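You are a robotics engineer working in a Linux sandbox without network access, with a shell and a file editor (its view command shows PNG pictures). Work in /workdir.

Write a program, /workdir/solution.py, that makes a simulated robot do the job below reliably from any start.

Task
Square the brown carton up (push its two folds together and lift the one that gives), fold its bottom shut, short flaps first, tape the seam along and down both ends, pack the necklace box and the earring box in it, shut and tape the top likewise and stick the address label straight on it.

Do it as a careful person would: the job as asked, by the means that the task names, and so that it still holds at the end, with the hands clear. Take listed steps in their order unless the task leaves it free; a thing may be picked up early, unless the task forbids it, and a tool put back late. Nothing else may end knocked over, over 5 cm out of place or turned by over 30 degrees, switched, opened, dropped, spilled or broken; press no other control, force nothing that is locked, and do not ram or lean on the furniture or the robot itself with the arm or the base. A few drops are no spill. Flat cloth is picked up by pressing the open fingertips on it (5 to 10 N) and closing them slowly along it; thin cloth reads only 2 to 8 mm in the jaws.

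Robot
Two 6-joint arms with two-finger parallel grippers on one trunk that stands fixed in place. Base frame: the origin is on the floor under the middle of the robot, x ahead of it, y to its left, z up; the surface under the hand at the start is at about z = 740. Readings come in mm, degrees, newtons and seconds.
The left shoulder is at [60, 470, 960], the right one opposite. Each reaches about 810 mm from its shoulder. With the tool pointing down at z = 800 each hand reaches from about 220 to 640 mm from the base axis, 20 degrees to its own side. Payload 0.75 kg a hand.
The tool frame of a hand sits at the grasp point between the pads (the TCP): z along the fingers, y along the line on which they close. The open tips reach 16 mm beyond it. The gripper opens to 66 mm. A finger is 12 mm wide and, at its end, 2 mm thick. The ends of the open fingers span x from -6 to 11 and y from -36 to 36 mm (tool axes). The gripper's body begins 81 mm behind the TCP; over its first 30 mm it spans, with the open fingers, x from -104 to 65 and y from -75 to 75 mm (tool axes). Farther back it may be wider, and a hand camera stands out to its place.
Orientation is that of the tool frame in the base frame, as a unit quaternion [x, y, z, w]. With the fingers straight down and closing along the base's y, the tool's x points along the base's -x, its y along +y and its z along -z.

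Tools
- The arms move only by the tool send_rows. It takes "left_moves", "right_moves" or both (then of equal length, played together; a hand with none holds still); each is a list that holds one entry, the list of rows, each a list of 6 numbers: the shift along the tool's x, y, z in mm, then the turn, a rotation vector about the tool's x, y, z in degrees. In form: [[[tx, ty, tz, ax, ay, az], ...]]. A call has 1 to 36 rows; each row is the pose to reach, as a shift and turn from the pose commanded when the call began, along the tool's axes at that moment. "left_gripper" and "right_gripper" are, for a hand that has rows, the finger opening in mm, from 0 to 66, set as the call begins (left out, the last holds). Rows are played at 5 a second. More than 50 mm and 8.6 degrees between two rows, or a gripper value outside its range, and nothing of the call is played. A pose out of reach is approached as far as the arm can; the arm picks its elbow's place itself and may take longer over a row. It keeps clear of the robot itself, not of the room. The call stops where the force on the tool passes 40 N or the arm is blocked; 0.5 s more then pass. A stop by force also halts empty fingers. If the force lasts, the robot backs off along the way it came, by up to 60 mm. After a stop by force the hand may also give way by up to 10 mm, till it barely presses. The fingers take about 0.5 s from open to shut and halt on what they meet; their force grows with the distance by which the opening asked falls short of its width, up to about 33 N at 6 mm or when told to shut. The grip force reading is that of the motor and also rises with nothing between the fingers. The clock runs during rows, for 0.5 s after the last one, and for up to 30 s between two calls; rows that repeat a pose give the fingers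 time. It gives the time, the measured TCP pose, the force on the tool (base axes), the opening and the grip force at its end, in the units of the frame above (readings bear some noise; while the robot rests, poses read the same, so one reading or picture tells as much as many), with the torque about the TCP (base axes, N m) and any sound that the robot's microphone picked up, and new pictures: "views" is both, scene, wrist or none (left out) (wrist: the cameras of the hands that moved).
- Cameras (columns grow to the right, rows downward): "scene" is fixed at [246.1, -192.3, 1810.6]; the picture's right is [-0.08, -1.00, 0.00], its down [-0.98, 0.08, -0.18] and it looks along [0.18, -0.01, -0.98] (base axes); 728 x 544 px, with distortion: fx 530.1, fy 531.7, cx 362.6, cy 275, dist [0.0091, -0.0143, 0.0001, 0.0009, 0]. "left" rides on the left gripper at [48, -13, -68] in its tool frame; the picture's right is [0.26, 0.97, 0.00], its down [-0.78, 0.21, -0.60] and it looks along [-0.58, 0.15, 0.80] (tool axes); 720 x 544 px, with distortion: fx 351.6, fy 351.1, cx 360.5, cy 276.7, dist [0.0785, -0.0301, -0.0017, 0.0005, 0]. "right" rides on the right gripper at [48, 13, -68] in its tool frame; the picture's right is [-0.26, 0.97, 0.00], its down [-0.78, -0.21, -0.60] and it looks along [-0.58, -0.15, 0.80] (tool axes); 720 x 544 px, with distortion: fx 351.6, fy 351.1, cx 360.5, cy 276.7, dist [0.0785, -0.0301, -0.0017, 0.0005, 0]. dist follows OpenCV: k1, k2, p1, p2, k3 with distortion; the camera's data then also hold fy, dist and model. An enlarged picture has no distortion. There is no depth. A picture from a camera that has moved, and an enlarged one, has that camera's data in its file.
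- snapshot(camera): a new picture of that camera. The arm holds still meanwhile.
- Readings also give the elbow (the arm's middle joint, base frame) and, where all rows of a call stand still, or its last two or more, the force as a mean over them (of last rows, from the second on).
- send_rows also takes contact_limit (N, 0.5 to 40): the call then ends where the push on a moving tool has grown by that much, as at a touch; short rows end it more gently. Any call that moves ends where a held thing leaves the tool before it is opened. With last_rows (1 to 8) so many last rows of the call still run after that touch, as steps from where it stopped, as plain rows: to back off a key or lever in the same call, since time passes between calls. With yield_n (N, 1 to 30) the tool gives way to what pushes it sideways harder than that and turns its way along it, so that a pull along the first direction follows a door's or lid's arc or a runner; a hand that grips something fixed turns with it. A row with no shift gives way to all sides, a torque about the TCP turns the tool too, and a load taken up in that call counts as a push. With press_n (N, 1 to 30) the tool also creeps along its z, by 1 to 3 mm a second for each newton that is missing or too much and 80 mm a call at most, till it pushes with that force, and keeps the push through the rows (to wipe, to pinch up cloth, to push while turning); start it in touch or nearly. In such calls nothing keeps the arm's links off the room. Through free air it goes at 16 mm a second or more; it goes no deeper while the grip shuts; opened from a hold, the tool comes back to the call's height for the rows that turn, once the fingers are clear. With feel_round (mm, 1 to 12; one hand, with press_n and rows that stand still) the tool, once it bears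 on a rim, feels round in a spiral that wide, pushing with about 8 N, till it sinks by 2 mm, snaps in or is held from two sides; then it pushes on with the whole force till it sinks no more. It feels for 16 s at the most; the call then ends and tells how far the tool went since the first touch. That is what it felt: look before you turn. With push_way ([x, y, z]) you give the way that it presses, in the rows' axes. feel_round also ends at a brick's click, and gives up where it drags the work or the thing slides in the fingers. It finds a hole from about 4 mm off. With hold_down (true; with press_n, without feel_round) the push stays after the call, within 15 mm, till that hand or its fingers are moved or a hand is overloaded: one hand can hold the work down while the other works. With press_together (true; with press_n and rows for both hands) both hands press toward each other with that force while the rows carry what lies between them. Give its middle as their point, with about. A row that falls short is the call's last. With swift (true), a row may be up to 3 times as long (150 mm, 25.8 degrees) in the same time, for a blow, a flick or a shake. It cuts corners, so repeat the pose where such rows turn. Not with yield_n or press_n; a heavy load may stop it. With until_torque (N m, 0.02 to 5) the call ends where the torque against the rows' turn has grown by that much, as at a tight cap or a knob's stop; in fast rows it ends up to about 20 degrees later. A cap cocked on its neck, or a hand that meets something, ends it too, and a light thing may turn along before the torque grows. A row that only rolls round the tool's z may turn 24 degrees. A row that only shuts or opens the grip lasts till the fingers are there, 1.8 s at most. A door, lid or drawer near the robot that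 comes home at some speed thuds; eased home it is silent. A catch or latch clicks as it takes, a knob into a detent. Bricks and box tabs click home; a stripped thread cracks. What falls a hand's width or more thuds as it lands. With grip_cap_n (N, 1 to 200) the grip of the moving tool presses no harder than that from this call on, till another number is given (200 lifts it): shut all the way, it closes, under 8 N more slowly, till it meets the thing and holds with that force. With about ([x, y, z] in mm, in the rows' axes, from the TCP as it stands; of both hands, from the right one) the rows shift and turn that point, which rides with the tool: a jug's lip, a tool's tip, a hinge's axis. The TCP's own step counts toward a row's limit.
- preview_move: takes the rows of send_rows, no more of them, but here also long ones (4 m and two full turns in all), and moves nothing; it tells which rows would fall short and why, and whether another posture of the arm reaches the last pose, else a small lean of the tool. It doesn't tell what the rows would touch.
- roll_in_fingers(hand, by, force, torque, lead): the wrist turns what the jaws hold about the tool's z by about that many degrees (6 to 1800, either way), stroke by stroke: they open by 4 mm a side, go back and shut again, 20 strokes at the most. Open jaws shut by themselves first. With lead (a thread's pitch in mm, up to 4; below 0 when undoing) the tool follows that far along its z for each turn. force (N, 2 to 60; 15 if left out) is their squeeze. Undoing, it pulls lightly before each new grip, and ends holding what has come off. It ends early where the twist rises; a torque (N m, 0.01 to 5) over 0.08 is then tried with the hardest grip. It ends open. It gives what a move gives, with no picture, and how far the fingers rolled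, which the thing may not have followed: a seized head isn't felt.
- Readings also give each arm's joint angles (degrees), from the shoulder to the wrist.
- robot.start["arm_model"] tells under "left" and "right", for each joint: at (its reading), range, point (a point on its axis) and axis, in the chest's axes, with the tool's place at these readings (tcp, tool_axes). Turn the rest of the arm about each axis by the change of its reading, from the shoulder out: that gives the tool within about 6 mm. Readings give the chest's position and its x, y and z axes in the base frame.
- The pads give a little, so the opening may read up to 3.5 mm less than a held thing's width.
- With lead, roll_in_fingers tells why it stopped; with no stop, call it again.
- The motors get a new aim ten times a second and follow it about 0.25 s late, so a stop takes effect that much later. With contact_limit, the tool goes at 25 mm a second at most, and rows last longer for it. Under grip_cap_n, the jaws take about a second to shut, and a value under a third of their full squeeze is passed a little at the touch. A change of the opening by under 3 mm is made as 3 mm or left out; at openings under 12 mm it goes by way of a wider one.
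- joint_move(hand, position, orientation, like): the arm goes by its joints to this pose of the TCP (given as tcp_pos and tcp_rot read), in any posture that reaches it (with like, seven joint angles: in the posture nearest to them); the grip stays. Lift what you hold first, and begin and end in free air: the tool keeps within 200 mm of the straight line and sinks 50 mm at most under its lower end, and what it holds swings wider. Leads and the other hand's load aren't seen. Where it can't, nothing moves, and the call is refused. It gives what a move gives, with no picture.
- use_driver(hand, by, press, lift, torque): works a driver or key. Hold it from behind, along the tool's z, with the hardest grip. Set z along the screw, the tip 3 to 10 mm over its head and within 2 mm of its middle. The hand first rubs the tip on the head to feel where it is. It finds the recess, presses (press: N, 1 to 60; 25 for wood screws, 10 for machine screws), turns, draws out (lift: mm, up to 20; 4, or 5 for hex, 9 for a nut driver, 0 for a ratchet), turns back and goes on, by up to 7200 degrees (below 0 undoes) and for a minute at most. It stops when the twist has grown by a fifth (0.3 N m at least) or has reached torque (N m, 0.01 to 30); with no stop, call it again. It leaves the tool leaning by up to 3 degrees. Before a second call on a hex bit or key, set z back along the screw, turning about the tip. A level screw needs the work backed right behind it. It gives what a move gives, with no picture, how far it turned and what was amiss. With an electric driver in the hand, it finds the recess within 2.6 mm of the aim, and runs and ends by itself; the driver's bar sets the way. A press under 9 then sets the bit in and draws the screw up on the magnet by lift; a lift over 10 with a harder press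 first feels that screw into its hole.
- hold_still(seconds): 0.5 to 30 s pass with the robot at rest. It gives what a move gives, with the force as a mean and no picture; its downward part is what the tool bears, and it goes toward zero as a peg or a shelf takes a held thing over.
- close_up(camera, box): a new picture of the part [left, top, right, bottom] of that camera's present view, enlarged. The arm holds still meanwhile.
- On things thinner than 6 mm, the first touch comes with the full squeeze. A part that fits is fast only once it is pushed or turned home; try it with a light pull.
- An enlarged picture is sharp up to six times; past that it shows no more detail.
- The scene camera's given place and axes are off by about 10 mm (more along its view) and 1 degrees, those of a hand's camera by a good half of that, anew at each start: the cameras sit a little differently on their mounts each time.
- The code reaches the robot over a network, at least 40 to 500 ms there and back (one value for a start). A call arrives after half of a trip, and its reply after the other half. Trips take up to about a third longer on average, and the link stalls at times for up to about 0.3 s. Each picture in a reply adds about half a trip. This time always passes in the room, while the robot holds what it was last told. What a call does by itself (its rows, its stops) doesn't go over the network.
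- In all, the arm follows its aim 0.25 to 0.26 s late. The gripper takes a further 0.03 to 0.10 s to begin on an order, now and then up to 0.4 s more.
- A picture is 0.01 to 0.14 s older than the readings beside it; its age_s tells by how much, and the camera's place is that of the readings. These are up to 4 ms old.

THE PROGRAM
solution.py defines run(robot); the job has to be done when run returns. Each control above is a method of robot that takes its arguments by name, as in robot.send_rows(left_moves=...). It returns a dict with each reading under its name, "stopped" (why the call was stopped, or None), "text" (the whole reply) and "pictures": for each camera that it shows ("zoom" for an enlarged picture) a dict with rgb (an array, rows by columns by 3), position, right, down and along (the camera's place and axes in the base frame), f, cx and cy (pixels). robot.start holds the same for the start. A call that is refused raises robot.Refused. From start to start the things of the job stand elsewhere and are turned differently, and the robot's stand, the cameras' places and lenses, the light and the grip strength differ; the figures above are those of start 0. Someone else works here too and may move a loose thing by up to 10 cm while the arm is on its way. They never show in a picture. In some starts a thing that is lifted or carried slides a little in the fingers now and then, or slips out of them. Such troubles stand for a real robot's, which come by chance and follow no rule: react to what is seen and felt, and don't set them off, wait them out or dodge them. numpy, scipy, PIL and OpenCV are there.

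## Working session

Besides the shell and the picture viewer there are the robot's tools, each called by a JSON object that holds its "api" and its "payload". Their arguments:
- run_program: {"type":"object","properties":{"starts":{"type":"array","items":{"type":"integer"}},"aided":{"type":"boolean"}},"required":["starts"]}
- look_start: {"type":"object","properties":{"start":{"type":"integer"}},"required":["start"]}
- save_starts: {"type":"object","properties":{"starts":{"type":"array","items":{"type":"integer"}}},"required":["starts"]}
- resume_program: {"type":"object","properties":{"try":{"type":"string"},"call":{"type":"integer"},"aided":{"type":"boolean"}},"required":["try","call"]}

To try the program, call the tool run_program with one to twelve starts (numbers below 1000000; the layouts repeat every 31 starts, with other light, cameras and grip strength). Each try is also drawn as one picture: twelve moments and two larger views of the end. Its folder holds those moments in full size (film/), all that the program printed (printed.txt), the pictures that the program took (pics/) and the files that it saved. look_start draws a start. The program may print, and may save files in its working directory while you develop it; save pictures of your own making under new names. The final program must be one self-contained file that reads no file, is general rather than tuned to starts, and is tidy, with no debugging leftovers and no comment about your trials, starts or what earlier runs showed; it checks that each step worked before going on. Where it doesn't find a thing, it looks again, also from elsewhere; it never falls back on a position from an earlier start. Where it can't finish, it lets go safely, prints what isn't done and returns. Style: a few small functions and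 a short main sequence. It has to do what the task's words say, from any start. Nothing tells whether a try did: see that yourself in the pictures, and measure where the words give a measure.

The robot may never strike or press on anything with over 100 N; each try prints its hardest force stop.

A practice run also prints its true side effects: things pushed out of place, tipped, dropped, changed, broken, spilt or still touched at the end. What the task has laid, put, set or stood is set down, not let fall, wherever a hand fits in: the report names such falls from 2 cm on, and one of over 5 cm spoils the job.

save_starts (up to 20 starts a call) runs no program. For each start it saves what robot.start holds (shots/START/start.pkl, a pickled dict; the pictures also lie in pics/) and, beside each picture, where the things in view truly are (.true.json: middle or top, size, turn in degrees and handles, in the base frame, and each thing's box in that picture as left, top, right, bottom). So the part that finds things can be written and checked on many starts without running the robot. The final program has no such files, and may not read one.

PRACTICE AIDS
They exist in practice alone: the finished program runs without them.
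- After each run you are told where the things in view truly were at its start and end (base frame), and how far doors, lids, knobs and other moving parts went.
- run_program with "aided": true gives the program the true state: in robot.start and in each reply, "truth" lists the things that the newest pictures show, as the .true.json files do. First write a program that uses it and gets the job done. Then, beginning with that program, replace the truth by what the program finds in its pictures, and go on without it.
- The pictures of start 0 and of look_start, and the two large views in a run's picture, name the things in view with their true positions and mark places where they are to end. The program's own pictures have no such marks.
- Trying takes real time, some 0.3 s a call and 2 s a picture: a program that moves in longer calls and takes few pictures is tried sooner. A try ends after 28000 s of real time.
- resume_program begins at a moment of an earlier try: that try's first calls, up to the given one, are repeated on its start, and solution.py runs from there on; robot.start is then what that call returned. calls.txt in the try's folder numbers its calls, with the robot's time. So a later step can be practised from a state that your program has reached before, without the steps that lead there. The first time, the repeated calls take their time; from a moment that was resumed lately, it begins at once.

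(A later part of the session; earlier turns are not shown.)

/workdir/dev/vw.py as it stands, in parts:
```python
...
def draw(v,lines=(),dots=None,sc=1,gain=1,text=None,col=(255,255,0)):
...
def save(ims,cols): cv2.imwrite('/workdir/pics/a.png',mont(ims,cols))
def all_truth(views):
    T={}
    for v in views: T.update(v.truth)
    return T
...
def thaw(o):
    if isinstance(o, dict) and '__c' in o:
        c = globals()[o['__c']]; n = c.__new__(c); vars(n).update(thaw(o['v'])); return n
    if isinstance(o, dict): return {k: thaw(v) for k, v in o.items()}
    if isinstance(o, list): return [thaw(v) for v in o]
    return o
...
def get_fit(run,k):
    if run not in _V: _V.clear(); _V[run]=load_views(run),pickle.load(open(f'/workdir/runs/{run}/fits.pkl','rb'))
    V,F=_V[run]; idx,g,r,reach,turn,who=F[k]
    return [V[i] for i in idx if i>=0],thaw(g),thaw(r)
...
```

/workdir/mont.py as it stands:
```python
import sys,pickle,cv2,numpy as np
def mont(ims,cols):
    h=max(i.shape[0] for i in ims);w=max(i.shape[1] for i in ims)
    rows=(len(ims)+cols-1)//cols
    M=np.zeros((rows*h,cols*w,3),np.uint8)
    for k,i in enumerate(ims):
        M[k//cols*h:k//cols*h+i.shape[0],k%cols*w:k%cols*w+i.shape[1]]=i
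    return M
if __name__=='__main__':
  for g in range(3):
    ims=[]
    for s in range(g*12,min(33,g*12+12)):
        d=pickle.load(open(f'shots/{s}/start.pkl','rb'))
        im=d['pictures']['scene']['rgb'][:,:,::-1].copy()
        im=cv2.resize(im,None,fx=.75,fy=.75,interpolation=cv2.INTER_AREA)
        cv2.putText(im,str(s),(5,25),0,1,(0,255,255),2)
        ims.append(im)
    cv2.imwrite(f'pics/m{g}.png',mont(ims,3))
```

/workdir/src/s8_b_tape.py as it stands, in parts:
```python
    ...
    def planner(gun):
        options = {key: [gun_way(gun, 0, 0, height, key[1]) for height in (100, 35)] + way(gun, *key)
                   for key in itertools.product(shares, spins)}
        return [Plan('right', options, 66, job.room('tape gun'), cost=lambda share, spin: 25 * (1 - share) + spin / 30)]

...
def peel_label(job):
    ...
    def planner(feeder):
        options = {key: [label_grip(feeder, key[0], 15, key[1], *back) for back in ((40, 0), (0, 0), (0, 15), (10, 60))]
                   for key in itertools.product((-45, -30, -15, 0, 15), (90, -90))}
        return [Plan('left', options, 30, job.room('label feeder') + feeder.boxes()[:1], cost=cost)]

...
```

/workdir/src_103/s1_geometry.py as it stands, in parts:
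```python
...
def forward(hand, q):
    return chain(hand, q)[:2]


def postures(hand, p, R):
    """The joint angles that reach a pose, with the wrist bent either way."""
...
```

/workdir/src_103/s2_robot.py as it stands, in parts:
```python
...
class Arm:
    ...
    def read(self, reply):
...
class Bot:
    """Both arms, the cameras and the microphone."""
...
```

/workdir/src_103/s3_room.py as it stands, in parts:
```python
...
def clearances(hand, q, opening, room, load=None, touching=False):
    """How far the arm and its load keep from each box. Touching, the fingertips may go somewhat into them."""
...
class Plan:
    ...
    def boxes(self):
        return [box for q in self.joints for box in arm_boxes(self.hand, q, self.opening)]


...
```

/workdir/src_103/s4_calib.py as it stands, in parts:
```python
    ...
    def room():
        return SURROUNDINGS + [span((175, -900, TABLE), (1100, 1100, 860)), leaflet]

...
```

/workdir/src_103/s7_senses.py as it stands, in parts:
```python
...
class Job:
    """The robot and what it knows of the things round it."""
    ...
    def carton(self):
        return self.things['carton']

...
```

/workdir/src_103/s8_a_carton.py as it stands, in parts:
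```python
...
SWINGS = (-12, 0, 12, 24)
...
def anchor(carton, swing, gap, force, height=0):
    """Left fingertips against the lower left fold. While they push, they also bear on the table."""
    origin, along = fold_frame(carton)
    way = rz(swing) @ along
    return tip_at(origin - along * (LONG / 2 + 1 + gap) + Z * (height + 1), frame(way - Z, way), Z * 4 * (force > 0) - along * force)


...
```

```bash
cd /workdir; cat > /tmp/v.py <<'E'
import sys; sys.path.insert(0,'/workdir'); exec(open('/workdir/dev/vw.py').read())
ims=[]
for k in (33,48):
    vs,g,r=get_fit('104_start52',k)
    ims+=[draw(v,sc=.68,gain=1.3,text=f'{k} {v.camera}') for v in vs[-3:]]
    T=all_truth(vs)
    for n,t in T.items():
        if 'flap' in n or 'wall' in n or 'carton' in n: print(k,n,{a:b for a,b in t.items() if a not in ('name','box')})
save(ims,3)
E
python3 /tmp/v.py; tail -30 runs/104_start52/printed.txt
```

```text
33 brown carton {'centre': [321.0, -170.0, 866.0], 'size': [210.0, 101.0, 4.0], 'yaw': -47.0, 'tilt': 90, 'foot_top_z': [816.0, 917.0]}
33 front bottom flap {'centre': [321.0, -170.0, 955.0], 'handles': [[298.0, -146.0, 985.0]], 'moves': 'turns', 'axis': [-0.69, 0.73, 0.0], 'pivot': [321.0, -170.0, 917.0], 'now': 0.1, 'shut_open': [90.0, 0.0]}
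33 right bottom flap {'centre': [427.0, -169.0, 910.0], 'handles': [[390.0, -162.0, 907.0]], 'moves': 'turns', 'axis': [-0.76, -0.65, 0.0], 'pivot': [452.0, -198.0, 913.0], 'now': 95.6, 'shut_open': [90.0, 0.0]}
33 left bottom flap {'centre': [330.0, -71.0, 909.0], 'handles': [[368.0, -78.0, 906.0]], 'moves': 'turns', 'axis': [0.76, 0.65, 0.0], 'pivot': [306.0, -42.0, 913.0], 'now': 96.1, 'shut_open': [90.0, 0.0]}
33 right wall {'centre': [452.0, -198.0, 866.0], 'moves': 'turns', 'axis': [0.0, 0.0, 1.0], 'pivot': [394.0, -246.0, 866.0], 'now': 87.4, 'shut_open': [90.0, 0.0]}
33 back bottom flap {'centre': [437.0, -70.0, 955.0], 'handles': [[460.0, -95.0, 985.0]], 'moves': 'turns', 'axis': [0.69, -0.73, 0.0], 'pivot': [437.0, -70.0, 917.0], 'now': 0.4, 'shut_open': [90.0, 0.0]}
48 brown carton {'centre': [355.0, -144.0, 866.0], 'size': [210.0, 101.0, 4.0], 'yaw': -46.0, 'tilt': 90, 'foot_top_z': [816.0, 917.0]}
48 front bottom flap {'centre': [356.0, -143.0, 955.0], 'handles': [[333.0, -118.0, 985.0]], 'moves': 'turns', 'axis': [-0.69, 0.72, 0.0], 'pivot': [355.0, -144.0, 917.0], 'now': 1.5, 'shut_open': [90.0, 0.0]}
48 right bottom flap {'centre': [457.0, -140.0, 908.0], 'handles': [[419.0, -136.0, 904.0]], 'moves': 'turns', 'axis': [-0.71, -0.7, 0.0], 'pivot': [484.0, -167.0, 913.0], 'now': 97.6, 'shut_open': [90.0, 0.0]}
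  call 186 ['<genexpr>', 'opens', 'follow', 'follow']
Trying again: the left hand does not reach [ 378. -170.  751.].
  SHORT 665s call 340 ["right hand out of reach, approached as far as the arm can: row 4 (row 4: the arm can't take that pose from this posture; short by 24.0 mm and 4.0 degr"]
  STOP 680s call 346 stopped in row 15 (right hand): the force on the tool passed its limit at 40 N (the readin
  call 348 ['push_flaps', 'follow', 'follow', 'play']
Trying again: stopped in row 15 (right hand): the force on the tool passed its limit at 40 N (the readings are from after the stop).
  STOP 758s call 397 stopped in row 2 (right hand): the held thing left the tool; the commanded pose is now the
  STOP 798s call 414 stopped in row 2 (right hand): the held thing left the tool; the commanded pose is now the
  STOP 847s call 432 stopped in row 18 (right hand): the force on the tool passed its limit at 40 N (the readin
  call 434 ['push_flaps', 'follow', 'follow', 'play']
Trying again: stopped in row 18 (right hand): the force on the tool passed its limit at 40 N (the readings are from after the stop).
  STOP 923s call 485 stopped in row 2 (right hand): the held thing left the tool; the commanded pose is now the
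  STOP 962s call 502 stopped in row 2 (right hand): the held thing left the tool; the commanded pose is now the
  call 605 ['shut_and_tape', 'tape_far_half']
Trying again: the tape does not hold the flaps.
  STOP 1398s call 686 stopped in row 18 (right hand): the force on the tool passed its limit at 40 N (the readin
  call 688 ['push_flaps', 'follow', 'follow', 'play']
Trying again: stopped in row 18 (right hand): the force on the tool passed its limit at 40 N (the readings are from after the stop).
  STOP 1564s call 765 stopped in row 18 (right hand): the force on the tool passed its limit at 40 N (the readin
  call 767 ['push_flaps', 'follow', 'follow', 'play']
FAILED 3 fold and tape the bottom Trouble('stopped in row 18 (right hand): the force on the tool passed its limit at 40 N (the readings are from after the stop)')
calls 771 robot s 1568 real s 2015 cpu 141 MB 399
```

View /workdir/pics/a.png

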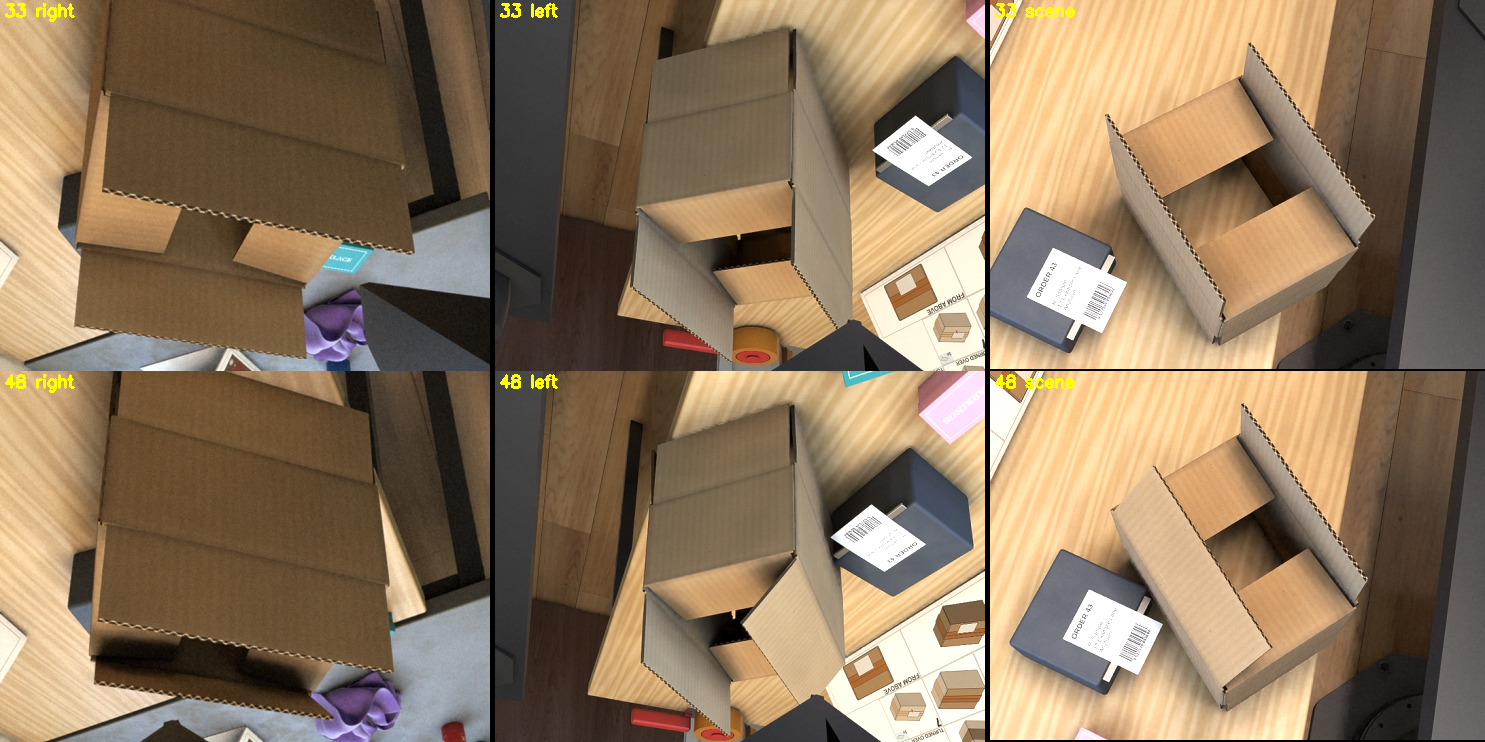

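```bash
cd /workdir; cat > /tmp/v.py <<'E'
import sys; sys.path.insert(0,'/workdir'); exec(open('/workdir/dev/vw.py').read())
L=pickle.load(open('runs/104_start52/views.pkl','rb'))
for i in (124,125,160,161,249):
    print(i, L[i]['call'])
    T={}
    for j in range(i-2,i+1) if i in (124,160) else range(i,i+3): T.update(L[j]['truth'])
    for k,t in T.items():
        if ('flap' in k and 'top' not in k and 'left' not in k and 'right' not in k) or 'carton' in k: print('  ',k,t['centre'],t.get('yaw'),t.get('tilt'),t.get('now'),t.get('pivot'), t.get('axis'))
    for h,(q,o) in L[i]['arms'].items():
        p,R=forward(h,q); print('  ',h,q,p+R@[4,0,16],R[:,2])
E
python3 /tmp/v.py; grep -n "def on_flap" -A8 src/s6_things.py;  grep -n "def flap" -A10 src/s6_things.py; cat src/dv_b1.py
```

```text
124 345
   brown carton [321.0, -170.0, 866.0] -47.0 90 None None None
   back bottom flap [437.0, -70.0, 955.0] None None 0.4 [437.0, -70.0, 917.0] [0.69, -0.73, 0.0]
   front bottom flap [321.0, -170.0, 955.0] None None 0.1 [321.0, -170.0, 917.0] [-0.69, 0.73, 0.0]
   left [ 39.4  43.6  54.2  54.1  59.2 102.4] [460.4 -55.8 976.3] [-0.1 -0.8 -0.6]
   right [ 21.2  -1.2 136.4  74.7  50.9  69.4] [ 309.1 -197.9  923.4] [ 0.   0.8 -0.6]
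125 350
   brown carton [349.0, -131.0, 867.0] -51.0 90 None None None
   front bottom flap [351.0, -129.0, 956.0] None None 3.3 [349.0, -131.0, 918.0] [-0.63, 0.78, 0.0]
   back bottom flap [449.0, -59.0, 939.0] None None 55.0 [473.0, -39.0, 917.0] [0.63, -0.78, 0.0]
   left [ 48.3  44.7  53.2  45.   53.5 113. ] [ 407.5 -107.7  954. ] [-0.1 -0.8 -0.6]
   right [ 27.7  10.3 120.5  68.4  47.4  79.8] [ 356.6 -145.2  911.7] [-0.   0.8 -0.6]
160 431
   brown carton [325.0, -176.0, 866.0] -44.0 90 None None None
   back bottom flap [424.0, -84.0, 951.0] None None 29.0 [437.0, -71.0, 917.0] [0.72, -0.7, 0.0]
   front bottom flap [325.0, -176.0, 955.0] None None 0.1 [325.0, -176.0, 917.0] [-0.72, 0.7, 0.0]
   left [ 43.2  41.3  57.9  53.4  53.5 105.4] [437.3 -78.5 978.5] [-0.1 -0.8 -0.6]
   right [ 28.3 -17.5 141.9  77.3  30.5  -9.1] [ 317.7 -206.6  969.6] [ 0.3  0.7 -0.6]
161 436
   brown carton [359.0, -136.0, 882.0] -49.0 96 None None None
   front bottom flap [367.0, -129.0, 970.0] None None 1.6 [363.0, -132.0, 932.0] [-0.66, 0.75, 0.0]
   back bottom flap [447.0, -51.0, 929.0] None None 76.1 [474.0, -27.0, 916.0] [0.66, -0.75, 0.0]
   left [ 50.6  45.6  54.4  40.   50.5 117.6] [ 398.5 -114.5  928.4] [-0.1 -0.7 -0.7]
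   right [ 36.5   1.6 124.9  63.9  24.2   6.1] [ 366.3 -140.5  931.1] [ 0.3  0.7 -0.7]
249 690
   brown carton [371.0, -118.0, 905.0] -57.0 108 None None None
   front bottom flap [395.0, -102.0, 989.0] None None 1.6 [384.0, -109.0, 953.0] [-0.55, 0.83, 0.0]
   back bottom flap [482.0, -53.0, 923.0] None None 80.0 [510.0, -34.0, 905.0] [0.55, -0.83, 0.0]
   left [ 45.9  53.6  39.5  42.7  63.5 111.7] [ 427.6 -101.6  930.3] [-0.2 -0.7 -0.7]
   right [ 56.8   4.6 117.8 116.9 -30.8  -2.1] [ 396.5 -129.2  952.3] [ 0.7  0.3 -0.7]
176:    def on_flap(self, side, angle, out, along, up):
177-        hinge, axes = self.flap(side, angle)
178-        return self.at(*hinge + axes @ [out, along, up])
179-
180-    def plate(self, side, angle, end=1):
181-        hinge, axes = self.flap(side, angle, end)
182-        return Box(hinge + axes[:, 2] * FLAP / 2, axes, (CARD, self.wall(side)[2] - 6, FLAP))
183-
184-    def parts(self):
171:    def flap(self, side, angle, end=1):
172-        """A flap's hinge and its axes, x outward and z toward its free edge, in the carton's frame."""
173-        middle, axes, _ = self.wall(side)
174-        return middle + Z * end * (TALL / 2 - CARD * (side in SHORT_FLAPS)), axes @ rx(90 - 90 * end) @ ry(-angle)
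175-
176-    def on_flap(self, side, angle, out, along, up):
177-        hinge, axes = self.flap(side, angle)
178-        return self.at(*hinge + axes @ [out, along, up])
179-
180-    def plate(self, side, angle, end=1):
181-        hinge, axes = self.flap(side, angle, end)
_lift = lift_fold
def lift_fold(bot, left, right, angles, *a):
    _lift(bot, left, right, angles, *a)
    if angles[-1] in (15, 31):
        bot.view(); T = bot.robot.last; w = T.get('left wall') or T.get('right wall') or {}
        note(bot.robot, '    sq', angles[-1], a, w.get('now'), T.get('brown carton', {}).get('centre'), 'give %.1f' % (norm(bot.left.pose[0] - bot.right.pose[0]) - norm(bot.left.aim[0] - bot.right.aim[0])),
             'felt %.1f %.1f' % (bot.left.felt, bot.right.felt), *(f'{h[0]}e{a.pose[0]-a.aim[0]}' for h, a in bot.arms.items()))
_call = Bot.call
def call(self, control, **k):
    r = _call(self, control, **k)
    if control == 'send_rows':
        for h in SIDE:
            f = norm(r.get(h + '_wrist_force', 0))
            if f > 29: note(self.robot, '    force', h, round(f), 'J3', round(self.arms[h].q[2]), [c for c in callers() if c not in ('play', 'follow', 'go', 'roll', 'call')][:2])
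    return r
Bot.call = call
_fit_errors = fit_errors
def fit_errors(first, matches, middle):
    r = _fit_errors(first, matches, middle)
    if len(matches) > 2:
        note(THE_LOG, '    calib', ''.join(v.camera[0] for v, _, _ in matches), 'miss %.2f' % r[2], r[1].centre, *(np.round(np.concatenate(r[0][h]), 2).tolist() for h in SIDE), r[0]['scene'],
             'moved', [round(float(norm(forward(v.camera, v.q)[1].T @ (v.told[0] - forward(v.camera, v.q)[0]) - camera_mount(v.camera)[0])), 1) for v, _, _ in matches[:-1]])
    return r
_follow = Bot.follow
def follow(self, paths, **k):
    _follow(self, paths, **k); f = sys._getframe(1)
    if f.f_code.co_name == 'move' and f.f_locals.get('force'):
        c = f.f_locals['part'][-1]
        note(self.robot, '    clasp', len(f.f_locals['part']), 'gap %.1f' % f.f_locals['gap'], 'slack %.1f' % np.mean([SIDE[h] * (a.pose[0] - a.aim[0]) @ c.R[:, 0] for h, a in self.arms.items()]))
Bot.follow = follow
```

```bash
cd /workdir; grep -h SHORT runs/10[0-4]_*/printed.txt runs/09[4-9]_*/printed.txt 2>/dev/null | cut -c1-220; W=200 ./lg 104_start52 163 240 XXX | grep -v "find_item\|packed"; sed -n 60,216p src/s1_geometry.py
```

```text
  SHORT 1161s call 597 ["left hand out of reach, approached as far as the arm can: row 7 (row 7: the arm can't take that pose from this posture; short by 10.0 mm and 1.0 degre"]
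  SHORT 1246s call 636 ["right hand out of reach, approached as far as the arm can: row 22 (row 22: the arm can't take that pose from this posture; short by 8.0 mm and 3.0 deg"]
  SHORT 1246s call 637 ["right hand out of reach, approached as far as the arm can: row 1 (row 1: the arm can't take that pose from this posture; short by 22.0 mm and 5.0 degr"]
  SHORT 331s call 195 ["left hand out of reach, approached as far as the arm can: row 12 (row 12: the arm can't take that pose from this posture; short by 11.0 mm and 4.0 deg"]
  SHORT 2168s call 1068 ["left hand out of reach, approached as far as the arm can: row 12 (row 12: the arm can't take that pose from this posture; short by 19.0 mm and 6.0 deg"]
  SHORT 1521s call 751 ["left hand out of reach, approached as far as the arm can: row 5 (row 5: the arm can't take that pose from this posture; short by 11.0 mm and 3.0 degre"]
  SHORT 1576s call 695 ["right hand out of reach, approached as far as the arm can: row 5 (row 5: the arm would meet the robot's body; short by 17.0 mm and 0.0 degrees)"]
  SHORT 1577s call 696 ["right hand out of reach, approached as far as the arm can: row 1 (row 1: the arm would meet the robot's body; short by 31.0 mm and 1.0 degrees)"]
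  SHORT 1578s call 697 ["right hand out of reach, approached as far as the arm can: row 1 (row 1: the arm would meet the robot's body; short by 29.0 mm and 1.0 degrees)"]
  SHORT 1579s call 698 ["right hand out of reach, approached as far as the arm can: row 1 (row 1: the arm would meet the robot's body; short by 28.0 mm and 1.0 degrees)"]
  SHORT 1619s call 721 ["right hand out of reach, approached as far as the arm can: row 4 (row 4: the arm would meet the robot's body; short by 8.0 mm and 0.0 degrees)"]
  SHORT 1620s call 722 ["right hand out of reach, approached as far as the arm can: row 1 (row 1: the arm would meet the robot's body; short by 40.0 mm and 1.0 degrees)"]
  SHORT 1621s call 723 ["right hand out of reach, approached as far as the arm can: row 1 (row 1: the arm would meet the robot's body; short by 37.0 mm and 1.0 degrees)"]
  SHORT 1622s call 724 ["right hand out of reach, approached as far as the arm can: row 1 (row 1: the arm would meet the robot's body; short by 39.0 mm and 1.0 degrees)"]
  SHORT 1661s call 747 ["right hand out of reach, approached as far as the arm can: row 4 (row 4: the arm would meet the robot's body; short by 11.0 mm and 0.0 degrees)"]
  SHORT 1662s call 748 ["right hand out of reach, approached as far as the arm can: row 1 (row 1: the arm would meet the robot's body; short by 40.0 mm and 1.0 degrees)"]
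  SHORT 1663s call 749 ["right hand out of reach, approached as far as the arm can: row 1 (row 1: the arm would meet the robot's body; short by 39.0 mm and 1.0 degrees)"]
  SHORT 1664s call 750 ["right hand out of reach, approached as far as the arm can: row 1 (row 1: the arm would meet the robot's body; short by 39.0 mm and 1.0 degrees)"]
  SHORT 1704s call 773 ["right hand out of reach, approached as far as the arm can: row 5 (row 5: the arm would meet the robot's body; short by 19.0 mm and 0.0 degrees)"]
  SHORT 1705s call 774 ["right hand out of reach, approached as far as the arm can: row 1 (row 1: the arm would meet the robot's body; short by 30.0 mm and 1.0 degrees)"]
  SHORT 1706s call 775 ["right hand out of reach, approached as far as the arm can: row 1 (row 1: the arm would meet the robot's body; short by 30.0 mm and 1.0 degrees)"]
  SHORT 1707s call 776 ["right hand out of reach, approached as far as the arm can: row 1 (row 1: the arm would meet the robot's body; short by 30.0 mm and 1.0 degrees)"]
  SHORT 929s call 480 ["right hand out of reach, approached as far as the arm can: row 22 (row 22: the arm can't take that pose from this posture; short by 9.0 mm and 3.0 deg"]
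  SHORT 1792s call 789 ["left hand out of reach, approached as far as the arm can: row 23 (row 23: the arm can't take that pose from this posture; short by 5.0 mm and 2.0 degr"]
  SHORT 665s call 340 ["right hand out of reach, approached as far as the arm can: row 4 (row 4: the arm can't take that pose from this posture; short by 24.0 mm and 4.0 degr"]
  SHORT 209s call 118 ["left hand out of reach, approached as far as the arm can: row 27 (row 27: the arm can't take that pose from this posture; short by 23.0 mm and 4.0 deg"]
163 F16 l<drag_flat [414 -361 -91] q0.45 s2 ls err [3.1 -1.1 -0.2] yaw 0.1 tilt 0 flaps [0,0,0,0]/[-,-,-,-]
163 SQUARE_UP
163 plan square_up l -8 (12,)
163 plan square_up r 20 ()
169 F17 e<square_up [411 -362 -91] q0.40 s2.2 rls err [0.1 -2.6 -0.1] yaw -0 tilt 0 shear 2/2 flaps [0,0,0,0]/[0,0,0,0]
186 TROUBLE NoWay('the left hand does not reach [378 -170 751]') ['square_carton:2363','square_up:1707','<genexpr>:1707','opens:1672','follow:2679','follow:334']
190 views 73 {'brown carton': ([412,-285,742],-91,0),'necklace box': ([391,153,755],45,0),'earring box': ([521,131,757],166,0)}
190 RECOVER
201 F18 find<recover [414 -361 -91] q0.43 s2 ls err [3.5 -1.1 -0.2] yaw 0.1 tilt 0 flaps [0,0,0,0]/[-,-,-,-]
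202 F19 find<recover tape g [544 -721 1] q0.79 s0.5 l no truth
207 SQUARE_UP
207 plan square_up l -8 (12,)
207 plan square_up r 20 ()
213 F22 e<square_up [411 -362 -91] q0.40 s2.2 rls err [0.1 -2.1 -0.1] yaw 0.1 tilt 0 shear 2/2 flaps [0,0,0,0]/[0,0,0,0]
229 force left 31 J3 48 ['opens','<genexpr>']
233 force left 32 J3 43 ['opens','<genexpr>']
236 sq 15 (4,16) 15.4 [412,-285,742] give 1.8 felt -1.6 -0.2 le[3.4 1.8 -0.1] re[-3.2 0.3 1.8]
239 sq 31 (8,16) 31.4 [412,-285,742] give 0.9 felt -1.6 -0.2 le[2.8 1.1 0 ] re[-1 0.4 1.1]

def heading(v):
    return np.degrees(np.arctan2(v[1], v[0]))


def cross(a, b):
    return np.array([a[1] * b[2] - a[2] * b[1], a[2] * b[0] - a[0] * b[2], a[0] * b[1] - a[1] * b[0]])


def rx(deg):
    c, s = cos(deg), sin(deg)
    return np.array([[1, 0, 0], [0, c, -s], [0, s, c]])


def ry(deg):
    c, s = cos(deg), sin(deg)
    return np.array([[c, 0, s], [0, 1, 0], [-s, 0, c]])


def rz(deg):
    c, s = cos(deg), sin(deg)
    return np.array([[c, -s, 0], [s, c, 0], [0, 0, 1]])


def frame(z, y):
    """Axes with this z, and a y as near to the given one as can be."""
    z = unit(z)
    y = unit(y - z * np.dot(y, z))
    return np.column_stack([cross(y, z), y, z])


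def angle_between(A, B):
    return np.degrees(np.arccos(np.clip((np.sum(A * B) - 1) / 2, -1, 1)))


def turn_between(A, B):
    return Rotation.from_matrix(A.T @ B).as_rotvec()


def between(a, b, t):
    return a[0] + (b[0] - a[0]) * t, a[1] @ Rotation.from_rotvec(turn_between(a[1], b[1]) * t).as_matrix()


def shifted(pose, by):
    return pose[0] + by, *pose[1:]


def wrench(force, lever):
    return np.r_[force, cross(lever, force) / 1000]


DOWN = frame(-Z, Y)


def aimed(bearing, dip, roll=0):
    """A tool that points along the bearing and dips. Without roll it closes level and its motor is on top."""
    return rz(bearing) @ ry(dip - 90) @ DOWN @ rz(roll)


def tip_at(point, R, force=np.zeros(3), side=0):
    """Pose that puts the fingertips' end at the point, with the load of a force that acts on them there."""
    lever = R @ [4, side, 16]
    return point - lever, R, wrench(force, lever)


# ---------------------------------------------------------------- the arms' kinematics

SIDE = {'left': 1, 'right': -1}
UPPER_ARM, FOREARM, HAND = 305.9, 300.0, 199.8
LOWEST, HIGHEST = np.array([[-175., -104, 2, -175, -105, -175], [175, 70, 178, 175, 126, 175]])
FLANGE = ry(90)


def other(hand):
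    return 'left' if hand == 'right' else 'right'


def shoulder(hand):
    return np.array([60., 470 * SIDE[hand], 960])


def chain(hand, q):
    """The tool's pose, the joints' axes and a point on each."""
    s, base = SIDE[hand], shoulder(hand)
    turret = rz(-s * q[0])
    elbow = base + turret @ ry(q[1] - 78.75)[:, 0] * UPPER_ARM
    fore = turret @ ry(q[1] + q[2] - 90)
    wrist = elbow + fore[:, 0] * FOREARM
    fork = fore @ rx(-s * q[3])
    R = fork @ ry(q[4]) @ rx(-s * q[5]) @ FLANGE
    axes = np.array([-s * Z, turret[:, 1], turret[:, 1], -s * fore[:, 0], fork[:, 1], -s * R[:, 2]])
    return wrist + R[:, 2] * HAND, R, axes, np.array([base, base, elbow, wrist, wrist, wrist])


def forward(hand, q):
    return chain(hand, q)[:2]


def postures(hand, p, R):
    """The joint angles that reach a pose, with the wrist bent either way."""
    s = SIDE[hand]
    w = p - R[:, 2] * HAND - shoulder(hand)
    d = norm(w)
    if not 20 < d < UPPER_ARM + FOREARM - .5:
        return []
    bearing, rise = heading(w), np.degrees(np.arcsin(w[2] / d))
    upper = rise + np.degrees(np.arccos((UPPER_ARM ** 2 + d * d - FOREARM ** 2) / (2 * UPPER_ARM * d)))
    fore = rise - np.degrees(np.arccos((FOREARM ** 2 + d * d - UPPER_ARM ** 2) / (2 * FOREARM * d)))
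    M = (rz(bearing) @ ry(-fore)).T @ R @ FLANGE.T
    a, b, c = heading([-M[2, 0], M[1, 0]]), np.degrees(np.arccos(np.clip(M[0, 0], -1, 1))), heading([M[0, 2], M[0, 1]])
    arm = [-s * bearing, 78.75 - upper, 11.25 + upper - fore]
    return [np.array(arm + [wrap(-s * (a + k)), sign * b, wrap(-s * (c + k))]) for k, sign in ((0, 1), (180, -1))]


def inverse(hand, pose, near):
    return min(postures(hand, *pose[:2]), key=lambda q: np.abs(q - near).sum(), default=None)


def stood(hand, pose, footing):
    """Where a pose comes to lie if the arm's foot is shifted (x, y, z) and tilted (about x, y) a little."""
    turn = rx(footing[3]) @ ry(footing[4])
    return shoulder(hand) + footing[:3] + turn @ (pose[0] - shoulder(hand)), turn @ pose[1]


def on_footing(hand, q, footing):
    """Joint angles that put the tool of a faultless arm where q puts it on that footing."""
    new = inverse(hand, stood(hand, forward(hand, q), footing), q)
    return q if new is None or np.abs(new - q).max() > 20 else new


def overstretch(hand, pose, need):
    """How much the elbow's bend lacks of the need. Near a straight elbow, forces read far too high."""
    return lack(min((q[2] for q in postures(hand, *pose[:2])), default=0), need)


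def joint_margin(q):
    return -99 if q is None else min((q - LOWEST).min(), (HIGHEST - q).min(), q[2] - 12)


SAG = np.array([0, -.22, -.11, -.67, -.66, 0])
GIVE = np.array([.18, .18, .2, .75, .75, 2.3])
FRICTION, LOAD_FRICTION = np.array([[.17, .49, .12, .14, .17, .15], [0, .09, .09, 0, 0, 0]])


def joint_lag(hand, q, way, load):
    """How far the soft joints must be told beyond q, given the way they last moved and the load on the tool."""
    p, R, axes, points = chain(hand, q)
    _, _, elbow, wrist = points[:4]
    masses = ((.8, (points[0] + elbow) / 2, 2), (.3, elbow * .7 + wrist * .3, 3), (.4, elbow * .2 + wrist * .8, 4),
              (.15, wrist + R[:, 2] * 50, 5), (.55, p - R @ [10, 0, 105], 6))
    own = np.zeros(6)
    for mass, place, count in masses:
        own[:count] += mass * .00981 * (np.cross(place - points, -Z) * axes).sum(1)[:count]
    extra = np.cross(axes, p - points) @ load[:3] / 1000 + axes @ load[3:]
    return SAG * own - GIVE * extra + way * (FRICTION + LOAD_FRICTION * np.abs(own + extra))
```

```bash
cd /workdir; W=200 ./lg 104_start47 735 795 XXX | grep -v "find_item\|packed"; grep -v "held thing" runs/104_start47/printed.txt; sed -n 745,752p runs/104_start47/calls.txt
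```

```text
736 plan peer r 29 (0,-90)
740 taped [58 0 52.2] True view 250
740 taped [108.5 0 28 ] True view 250
740 plan peer l 30 (0,0)
743 taped [-38 0 52.2] True view 251
743 taped [-108.5 0 28 ] True view 251
746 == 7 put the tape gun back
746 == 8 stick the label on
746 PEEL_LABEL
746 plan laying_plan l 8 ()
746 plan laying_plan l 8 ()
746 plan laying_plan l 6 ()
746 plan laying_plan l 6 ()
746 plan laying_plan l 4 ()
746 plan laying_plan l 4 ()
746 plan laying_plan l 5 ()
746 plan laying_plan l 5 ()
746 plan laying_plan l 5 ()
746 plan laying_plan l 5 ()
746 plan laying_plan l 6 ()
746 plan laying_plan l 6 ()
746 plan peel_label l -8 (-45,-90)
751 TROUBLE Trouble('stopped in row 3 (left hand): the force on the tool passed its limit at 40 N (the readings are from after the stop)') ['stick_label:2411','peel_label:2279','engage:1362','travel:6
755 views 252 {'brown carton': ([474,25,792],-51,90)}
755 RECOVER
765 F73 find<recover [416 -22 -49] q0.59 s2.9 rls err [1.5 2.8 0.2] yaw 0.2 shear 91.5/None flaps [90,92,90,92]/[-,-,-,-]
767 F74 find<recover tape g [550 -402 -12] q0.69 s2 ls no truth
767 SLIDE_SHUT
767 plan clasp l 11 ([-40,35],180)
767 plan clasp r 10 ([-20,35],0)
774 F75 e<clasp [415 -22 -48] q0.60 s1.8 rls err [0.5 3 0.2] yaw 0.7 shear 91.5/87.9 flaps [90,92,90,92]/[92,90,96,90]
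776 clasp 1 gap 0 slack -0.6
777 clasp 4 gap 0 slack -1
778 clasp 1 gap 0 slack -0.7
788 F76 l<slide_shut [394 -44 -52] q0.59 s2.9 rls err [0.8 3 0.2] yaw 0.5 shear 91.5/None flaps [90,92,90,92]/[-,-,-,-]
788 PEEL_LABEL
788 plan laying_plan l 8 ()
788 plan laying_plan l 8 ()
788 plan laying_plan l 6 ()
788 plan laying_plan l 6 ()
788 plan laying_plan l 4 ()
788 plan laying_plan l 4 ()
788 plan laying_plan l 5 ()
788 plan laying_plan l 5 ()
788 plan laying_plan l 5 ()
788 plan laying_plan l 5 ()
788 plan laying_plan l 6 ()
788 plan laying_plan l 6 ()
788 plan peel_label l -3 (-45,-90)
795 F77 e<peel_label label [607 113 36] q0.78 s2 rls err [0.5 4.2 1.1]
  STOP 1708s call 749 stopped in row 3 (left hand): the force on the tool passed its limit at 40 N (the readings
  call 751 ['engage', 'travel', 'swing', 'play']
Trying again: stopped in row 3 (left hand): the force on the tool passed its limit at 40 N (the readings are from after the stop).
  SHORT 1792s call 789 ["left hand out of reach, approached as far as the arm can: row 23 (row 23: the arm can't take that pose from this posture; short by 5.0 mm and 2.0 degr"]
ALL STEPS RAN
calls 849 robot s 1894 real s 2504 cpu 135 MB 397
745 1688.5 s send_rows
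746 1689.6 s send_rows
747 1703.5 s send_rows
748 1706.8 s send_rows
749 1708.2 s send_rows
750 1709.3 s joint_move
751 1710.4 s joint_move
752 1712.2 s hold_still
```

```bash
cd /workdir; cat > /tmp/v.py <<'E'
import sys; sys.path.insert(0,'/workdir'); exec(open('/workdir/dev/vw.py').read())
def load(run,call):
    cps=pickle.load(open(f'runs/{run}/cps.pkl','rb')); step,name,j,b=cps[max(k for k in cps if k<=call)]
    job=Job.__new__(Job); vars(job).update(thaw(j)); job.bot=Bot.__new__(Bot); vars(job.bot).update(thaw(b)); job.bot.left,job.bot.right=job.bot.arms.values(); return job,name
class Done(Exception): pass
def swing(self,goals,grips=None):
    for h,q in goals.items():
        a=self.arms[h]; way=np.linspace(a.goal,q,12); room=JOB.room()
        print(' swing',h,a.goal,'->',q,'clear',[round(clearances(h,w,a.opening,room).min()) for w in way], forward(h,q)[0]); a.goal=a.q=q
Bot.swing=swing
def stop(*a): raise Done
Job.measure=stop
for run,call,f in (('104_start47',746,peel_label),('104_start47',788,peel_label),('104_start52',338,shut_long_flaps)):
    JOB,name=load(run,call); print(run,name,JOB.carton.place,JOB.things['label feeder'].place)
    try: f(JOB)
    except Done: pass
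JOB,name=load('104_start52',163); c=JOB.carton
for sw in SWINGS:
    print(sw,[postures('left',*anchor(c,sw,*h)[:2])[:1] for h in ((20,0,50),(14,0,8),(9,0),(0,4))])
E
python3 /tmp/v.py
```

```text
104_start47 peel_label [412.5 -24.7 -51.2] [607.9 113.2  36.7]
 swing left [ 19.6 -34.8  98.1  25.1  88.5 -54.1] -> [ 58.7  12.6  93.1  45.8 -41.9  85.6] clear [177, 179, 182, 183, 184, 185, 185, 184, 183, 181, 179, 176] [ 443.4   23.4 1208.3]
 swing left [ 58.7  12.6  93.1  45.8 -41.9  85.6] -> [ 51.5  43.1 101.   49.8 -58.9  76.1] clear [176, 174, 172, 169, 154, 126, 98, 70, 42, 15, -2, -1] [520.  102.1 876.6]
 swing left [ 51.5  43.1 101.   49.8 -58.9  76.1] -> [ 50.7  47.6 101.3  50.4 -57.5  76.9] clear [-1, -1, -1, -1, -1, -1, -2, -2, -2, -1, -1, -2] [517.9 115.9 824.5]
104_start47 peel_label [394.2 -44.3 -52.5] [607.9 113.2  36.7]
 swing left [ 19.6 -34.8  98.1  25.1  88.5 -54.1] -> [ 40.   -7.8 136.3  55.8 -16.5  71.9] clear [177, 178, 180, 181, 182, 183, 184, 184, 185, 185, 178, 138] [414.3 234.  984.2]
 swing left [ 40.   -7.8 136.3  55.8 -16.5  71.9] -> [ 50.7  47.6 101.3  50.4 -57.5  76.9] clear [138, 135, 131, 128, 116, 93, 70, 50, 37, 28, 15, 4] [517.9 115.9 824.5]
104_start52 shut_long_flaps [ 383.5 -119.2  -47.4] [525.9 -12.7 -13.2]
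 swing left [ 19.6 -34.8  98.1  25.1  88.5 -54.1] -> [ 39.3  43.7  54.6  54.   59.3 102.2] clear [177, 181, 184, 185, 185, 183, 179, 152, 119, 84, 47, 22] [462.3 -38.7 978.2]
 swing right [  4.4 -35.4  97.8  26.   96.7 -62. ] -> [  4.4 -62.9  97.8  26.   96.7 -62. ] clear [176, 174, 172, 170, 167, 165, 162, 159, 156, 153, 150, 146] [ 117.8 -378.3 1274.4]
 swing right [  4.4 -62.9  97.8  26.   96.7 -62. ] -> [ 22.7 -10.6 136.5  72.5  47.9  70.6] clear [146, 153, 159, 164, 169, 173, 164, 130, 98, 71, 27, 0] [ 308.5 -212.5  975.4]
-12 [[array([  53.4,   71.4,   29.3,   41.4,   54.4, -156.8])], [], [], []]
0 [[array([  55.7,   63. ,   46.4,   40.6,   38.7, -150.2])], [array([  56.1,   69.6,   41.3,   41.7,   37.4, -151.4])], [array([  56.3,   72.2,   37.5,   40.5,   38.1, -149.8])], [array([  56.8,   75.7,   30.4,   37.4,   40.7, -145.6])]]
12 [[array([  58.6,   59.1,   54.4,   32.5,   27.1, -134.2])], [array([  58.9,   65.4,   50.2,   34.4,   25.2, -136.2])], [array([  59.2,   67.6,   47.1,   33.2,   25.8, -134.7])], [array([  59.6,   70. ,   42.1,   30. ,   27.8, -130.9])]]
24 [[array([  61.8,   57.6,   57.5,   10.3,   20.4, -103.3])], [array([  62.1,   63.8,   53.4,   10.8,   18.2, -103.7])], [array([  62.3,   66. ,   50.6,    9.9,   18.8, -102.6])], [array([  62.8,   68.2,   45.9,    8. ,   21.2, -100.4])]]
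```

```bash
cd /workdir; cat > dev/cp.py <<'E'
exec(open('/workdir/dev/vw.py').read())
def cps_of(run): return pickle.load(open(f'/workdir/runs/{run}/cps.pkl','rb'))
def job_of(cp):
    step,name,j,b=cp
    job=Job.__new__(Job); vars(job).update(thaw(j)); job.bot=Bot.__new__(Bot); vars(job.bot).update(thaw(b)); job.bot.left,job.bot.right=job.bot.arms.values(); return job
class Done(Exception): pass
E
cat > /tmp/v.py <<'E'
import sys; sys.path.insert(0,'/workdir'); exec(open('/workdir/dev/cp.py').read())
def engage(job,name,planner):
    global PL; PL=planner(job.things[name]); raise Done
for d in sorted(glob.glob('runs/10[0-4]_*')):
    run=d.split('/')[1]
    try: cps=cps_of(run)
    except Exception: continue
    for k,cp in cps.items():
        if cp[1]=='peel_label':
            job=job_of(cp)
            try: peel_label(job)
            except Done: pass
            p=PL[0]
            print(run,job.top_place,job.carton.place-job.top_place,job.things['label feeder'].place,p.key,round(p.score),'carton',[round(clearances('left',q,30,job.carton.boxes()).min()) for q in p.joints], 'rest',[round(clearances('left',q,30,job.room('carton','label feeder')).min()) for q in p.joints])
E
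OMP_NUM_THREADS=1 python3 /tmp/v.py
```

```text
100_start0 [395. -40. -50.] [12.  15.7 -1.6] [565.4  66.   29.7] (-45, -90) -8 carton [-2, -2, -2, -1] rest [23, 16, 31, 76]
100_start0 [395. -40. -50.] [-2.1 -6.4 -2.4] [565.4  66.   29.7] (-45, -90) -8 carton [-2, -2, -2, -2] rest [23, 16, 31, 76]
100_start1 [395. -40. -50.] [-1.5  8.2 -0.6] [581.8 139.8  25.2] (-45, -90) 10 carton [26, 35, 35, 52] rest [23, 16, 31, 55]
100_start11 [405. -40. -50.] [11.2  1.2  1.7] [640.  124.6  -5.1] (-15, -90) 20 carton [53, 70, 70, 79] rest [35, 25, 40, 88]
100_start12 [395. -40. -50.] [ 8.6 -2.9 -0.1] [607.2  86.4  -6.1] (-30, -90) 19 carton [51, 56, 56, 69] rest [20, 21, 36, 59]
100_start16 [395. -40. -50.] [10.1 13.9 -0.7] [607.9 112.2  36.6] (-45, -90) -8 carton [-1, -1, -1, 16] rest [23, 16, 31, 77]
100_start17 [395. -40. -50.] [23.  11.9 -0.4] [518.3 178.2  23.6] (-30, -90) 17 carton [48, 19, 20, 49] rest [29, 21, 36, 55]
100_start19 [395. -40. -50.] [-10.1  15.5   2.3] [572.9 167.4  11.9] (-45, 90) 12 carton [61, 28, 33, 68] rest [17, 17, 32, 64]
100_start21 [375. -50. -50.] [ 3.5  4.7 -1.5] [526.2 -11.7 -12.8] (-30, -90) -3 carton [-2, -2, -2, -1] rest [16, 21, 36, 58]
100_start24 [395. -40. -50.] [ 5.3 -1.8 -1.7] [546.2 212.8  12.9] (-15, -90) 19 carton [61, 61, 61, 73] rest [35, 25, 40, 70]
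100_start27 [395. -40. -50.] [14.7 14.  -0.9] [519.  252.4 -29.9] (0, 90) 20 carton [168, 134, 137, 155] rest [38, 28, 43, 86]
100_start5 [395. -50. -50.] [ 2.5  6.2 -0.8] [481.4 121.5  -3.8] (-30, 90) 19 carton [64, 48, 48, 54] rest [31, 22, 37, 84]
100_start9 [395. -40. -50.] [ 4.2 11.1 -1.4] [603.4  92.2  -7. ] (-15, -90) 4 carton [9, 28, 28, 46] rest [9, 22, 24, 58]
101_start19 [395. -40. -50.] [ 4.1 12.3  1.1] [573.1 168.5  11.9] (-45, 90) 13 carton [71, 39, 42, 72] rest [18, 17, 32, 66]
101_start24 [395. -40. -50.] [ 4.6  2.2 -4.1] [546.7 212.9  13. ] (-15, -90) 19 carton [58, 56, 56, 68] rest [35, 25, 40, 71]
101_start33 [395. -40. -50.] [ 3.6 -5.7 -1.1] [599.7 151.   27.8] (-30, -90) 14 carton [17, 31, 32, 46] rest [30, 21, 36, 83]
101_start34 [395. -40. -50.] [14.9  9.7  0.2] [601.7  89.    9.7] (-30, -90) -3 carton [-1, 11, 11, 27] rest [17, 21, 32, 53]
101_start35 [395. -40. -50.] [13.3 21.9 -1.4] [521.  173.4  16.2] (-45, 90) 12 carton [79, 57, 58, 68] rest [24, 17, 32, 70]
101_start37 [395. -40. -50.] [-4.9 -2.6 -2.8] [576.  156.1   8.7] (-15, -90) 15 carton [20, 39, 39, 53] rest [35, 25, 40, 75]
101_start38 [395. -40. -50.] [14.4  0.7  0.8] [499.5 226.9 -32.1] (15, 90) 13 carton [128, 94, 97, 117] rest [27, 25, 40, 84]
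101_start39 [375. -40. -50.] [-2.1 -1.2 -2.1] [471.6 123.1 -23.4] (0, 90) 8 carton [55, 34, 37, 50] rest [17, 28, 43, 75]
101_start44 [395. -40. -50.] [ 6.7 -1.  -2.7] [567.2 148.4   1.8] (-30, 90) 5 carton [61, 24, 27, 64] rest [8, 17, 24, 55]
101_start45 [395. -40. -50.] [-1.1 -1.5  1.2] [550.2 175.6  20.5] (-30, -90) 16 carton [40, 40, 40, 57] rest [19, 21, 27, 49]
101_start46 [395. -40. -50.] [-4.9 -4.1 -2.9] [521.  231.1   1.4] (-15, 90) 20 carton [100, 68, 70, 95] rest [36, 26, 41, 88]
103_start20 [395. -40. -50.] [ 4.   2.8 -1.7] [616.  126.3  13.9] (-45, 90) -4 carton [22, 0, 12, 57] rest [11, 17, 32, 60]
103_start22 [395. -40. -50.] [17.9  7.5  0.1] [565.3 312.3 -33.2] (15, 90) 10 carton [163, 141, 144, 157] rest [21, 25, 33, 60]
103_start24 [395. -40. -50.] [ 5.  -1.9 -1.2] [545.7 213.1  13.1] (-15, -90) 19 carton [61, 61, 61, 73] rest [35, 25, 40, 71]
103_start25 [395. -40. -50.] [-5.1  5.2 -0. ] [555.4 126.  -12.2] (-15, -90) 20 carton [41, 38, 38, 54] rest [35, 25, 40, 88]
103_start26 [395. -40. -50.] [10.4 11.3 -0.9] [574.9 118.9  13.5] (-30, -90) -4 carton [-2, 5, 5, 29] rest [0, 11, 12, 42]
103_start29 [395. -40. -50.] [15.4  8.6 -1.1] [597.9 156.1  26.2] (-45, -90) 11 carton [37, 43, 43, 57] rest [23, 16, 31, 77]
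103_start41 [395. -40. -50.] [10.6 14.4  1. ] [617.1 226.9 -26.2] (0, 90) 20 carton [93, 78, 79, 94] rest [34, 28, 43, 78]
103_start46 [395. -40. -50.] [ 5.2 11.3 -4.2] [521.  230.8   1.4] (-15, 90) 20 carton [96, 65, 67, 92] rest [36, 26, 41, 88]
104_start18 [395. -40. -50.] [9.2 4.6 1.2] [559.4 109.7  13.3] (-45, -90) 11 carton [28, 21, 21, 42] rest [18, 16, 31, 47]
104_start23 [395. -40. -50.] [11.5 13.1  0.9] [544.6  64.2  -2.5] (-45, 90) 1 carton [32, 11, 13, 24] rest [6, 17, 32, 61]
104_start28 [395. -40. -50.] [  9.1 -15.   -1.2] [585.  146.   20.8] (-30, -90) 18 carton [26, 39, 39, 54] rest [30, 21, 36, 71]
104_start30 [395. -40. -50.] [ 5.3 -6.  -2.3] [539.6 157.   -0.4] (-30, 90) 19 carton [94, 56, 58, 87] rest [28, 22, 37, 75]
104_start32 [395. -40. -50.] [ -2.4 -16.2  -1.1] [578.2 139.   25.6] (-45, -90) 10 carton [45, 48, 48, 62] rest [23, 16, 31, 57]
104_start36 [385. -50. -50.] [  0.6 -16.4  -4.5] [481.4 121.1  -3.8] (-30, 90) 19 carton [86, 70, 70, 75] rest [31, 22, 37, 84]
104_start40 [395. -40. -50.] [26.6  9.7  0.6] [602.6  92.6  -7. ] (-30, 90) -4 carton [22, -2, 4, 49] rest [22, 22, 37, 72]
104_start42 [405. -40. -50.] [11.8  4.2 -3.1] [639.7 122.9  -6.1] (-15, -90) 20 carton [43, 62, 62, 71] rest [35, 25, 40, 88]
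104_start43 [395. -40. -50.] [-0.1 -1.4  0.4] [607.2  87.2  -6.2] (-30, -90) 20 carton [57, 63, 63, 75] rest [22, 21, 36, 60]
104_start47 [395. -40. -50.] [17.5 15.3 -1.2] [607.9 113.2  36.7] (-45, -90) -8 carton [-2, -2, -1, 9] rest [23, 16, 31, 77]
104_start47 [395. -40. -50.] [-0.8 -4.3 -2.5] [607.9 113.2  36.7] (-45, -90) -3 carton [4, 10, 10, 33] rest [23, 16, 31, 77]
104_start48 [395. -40. -50.] [ 10.3 -16.9   0.9] [517.2 178.2  23.6] (-30, -90) 18 carton [61, 44, 44, 61] rest [28, 21, 36, 55]
```

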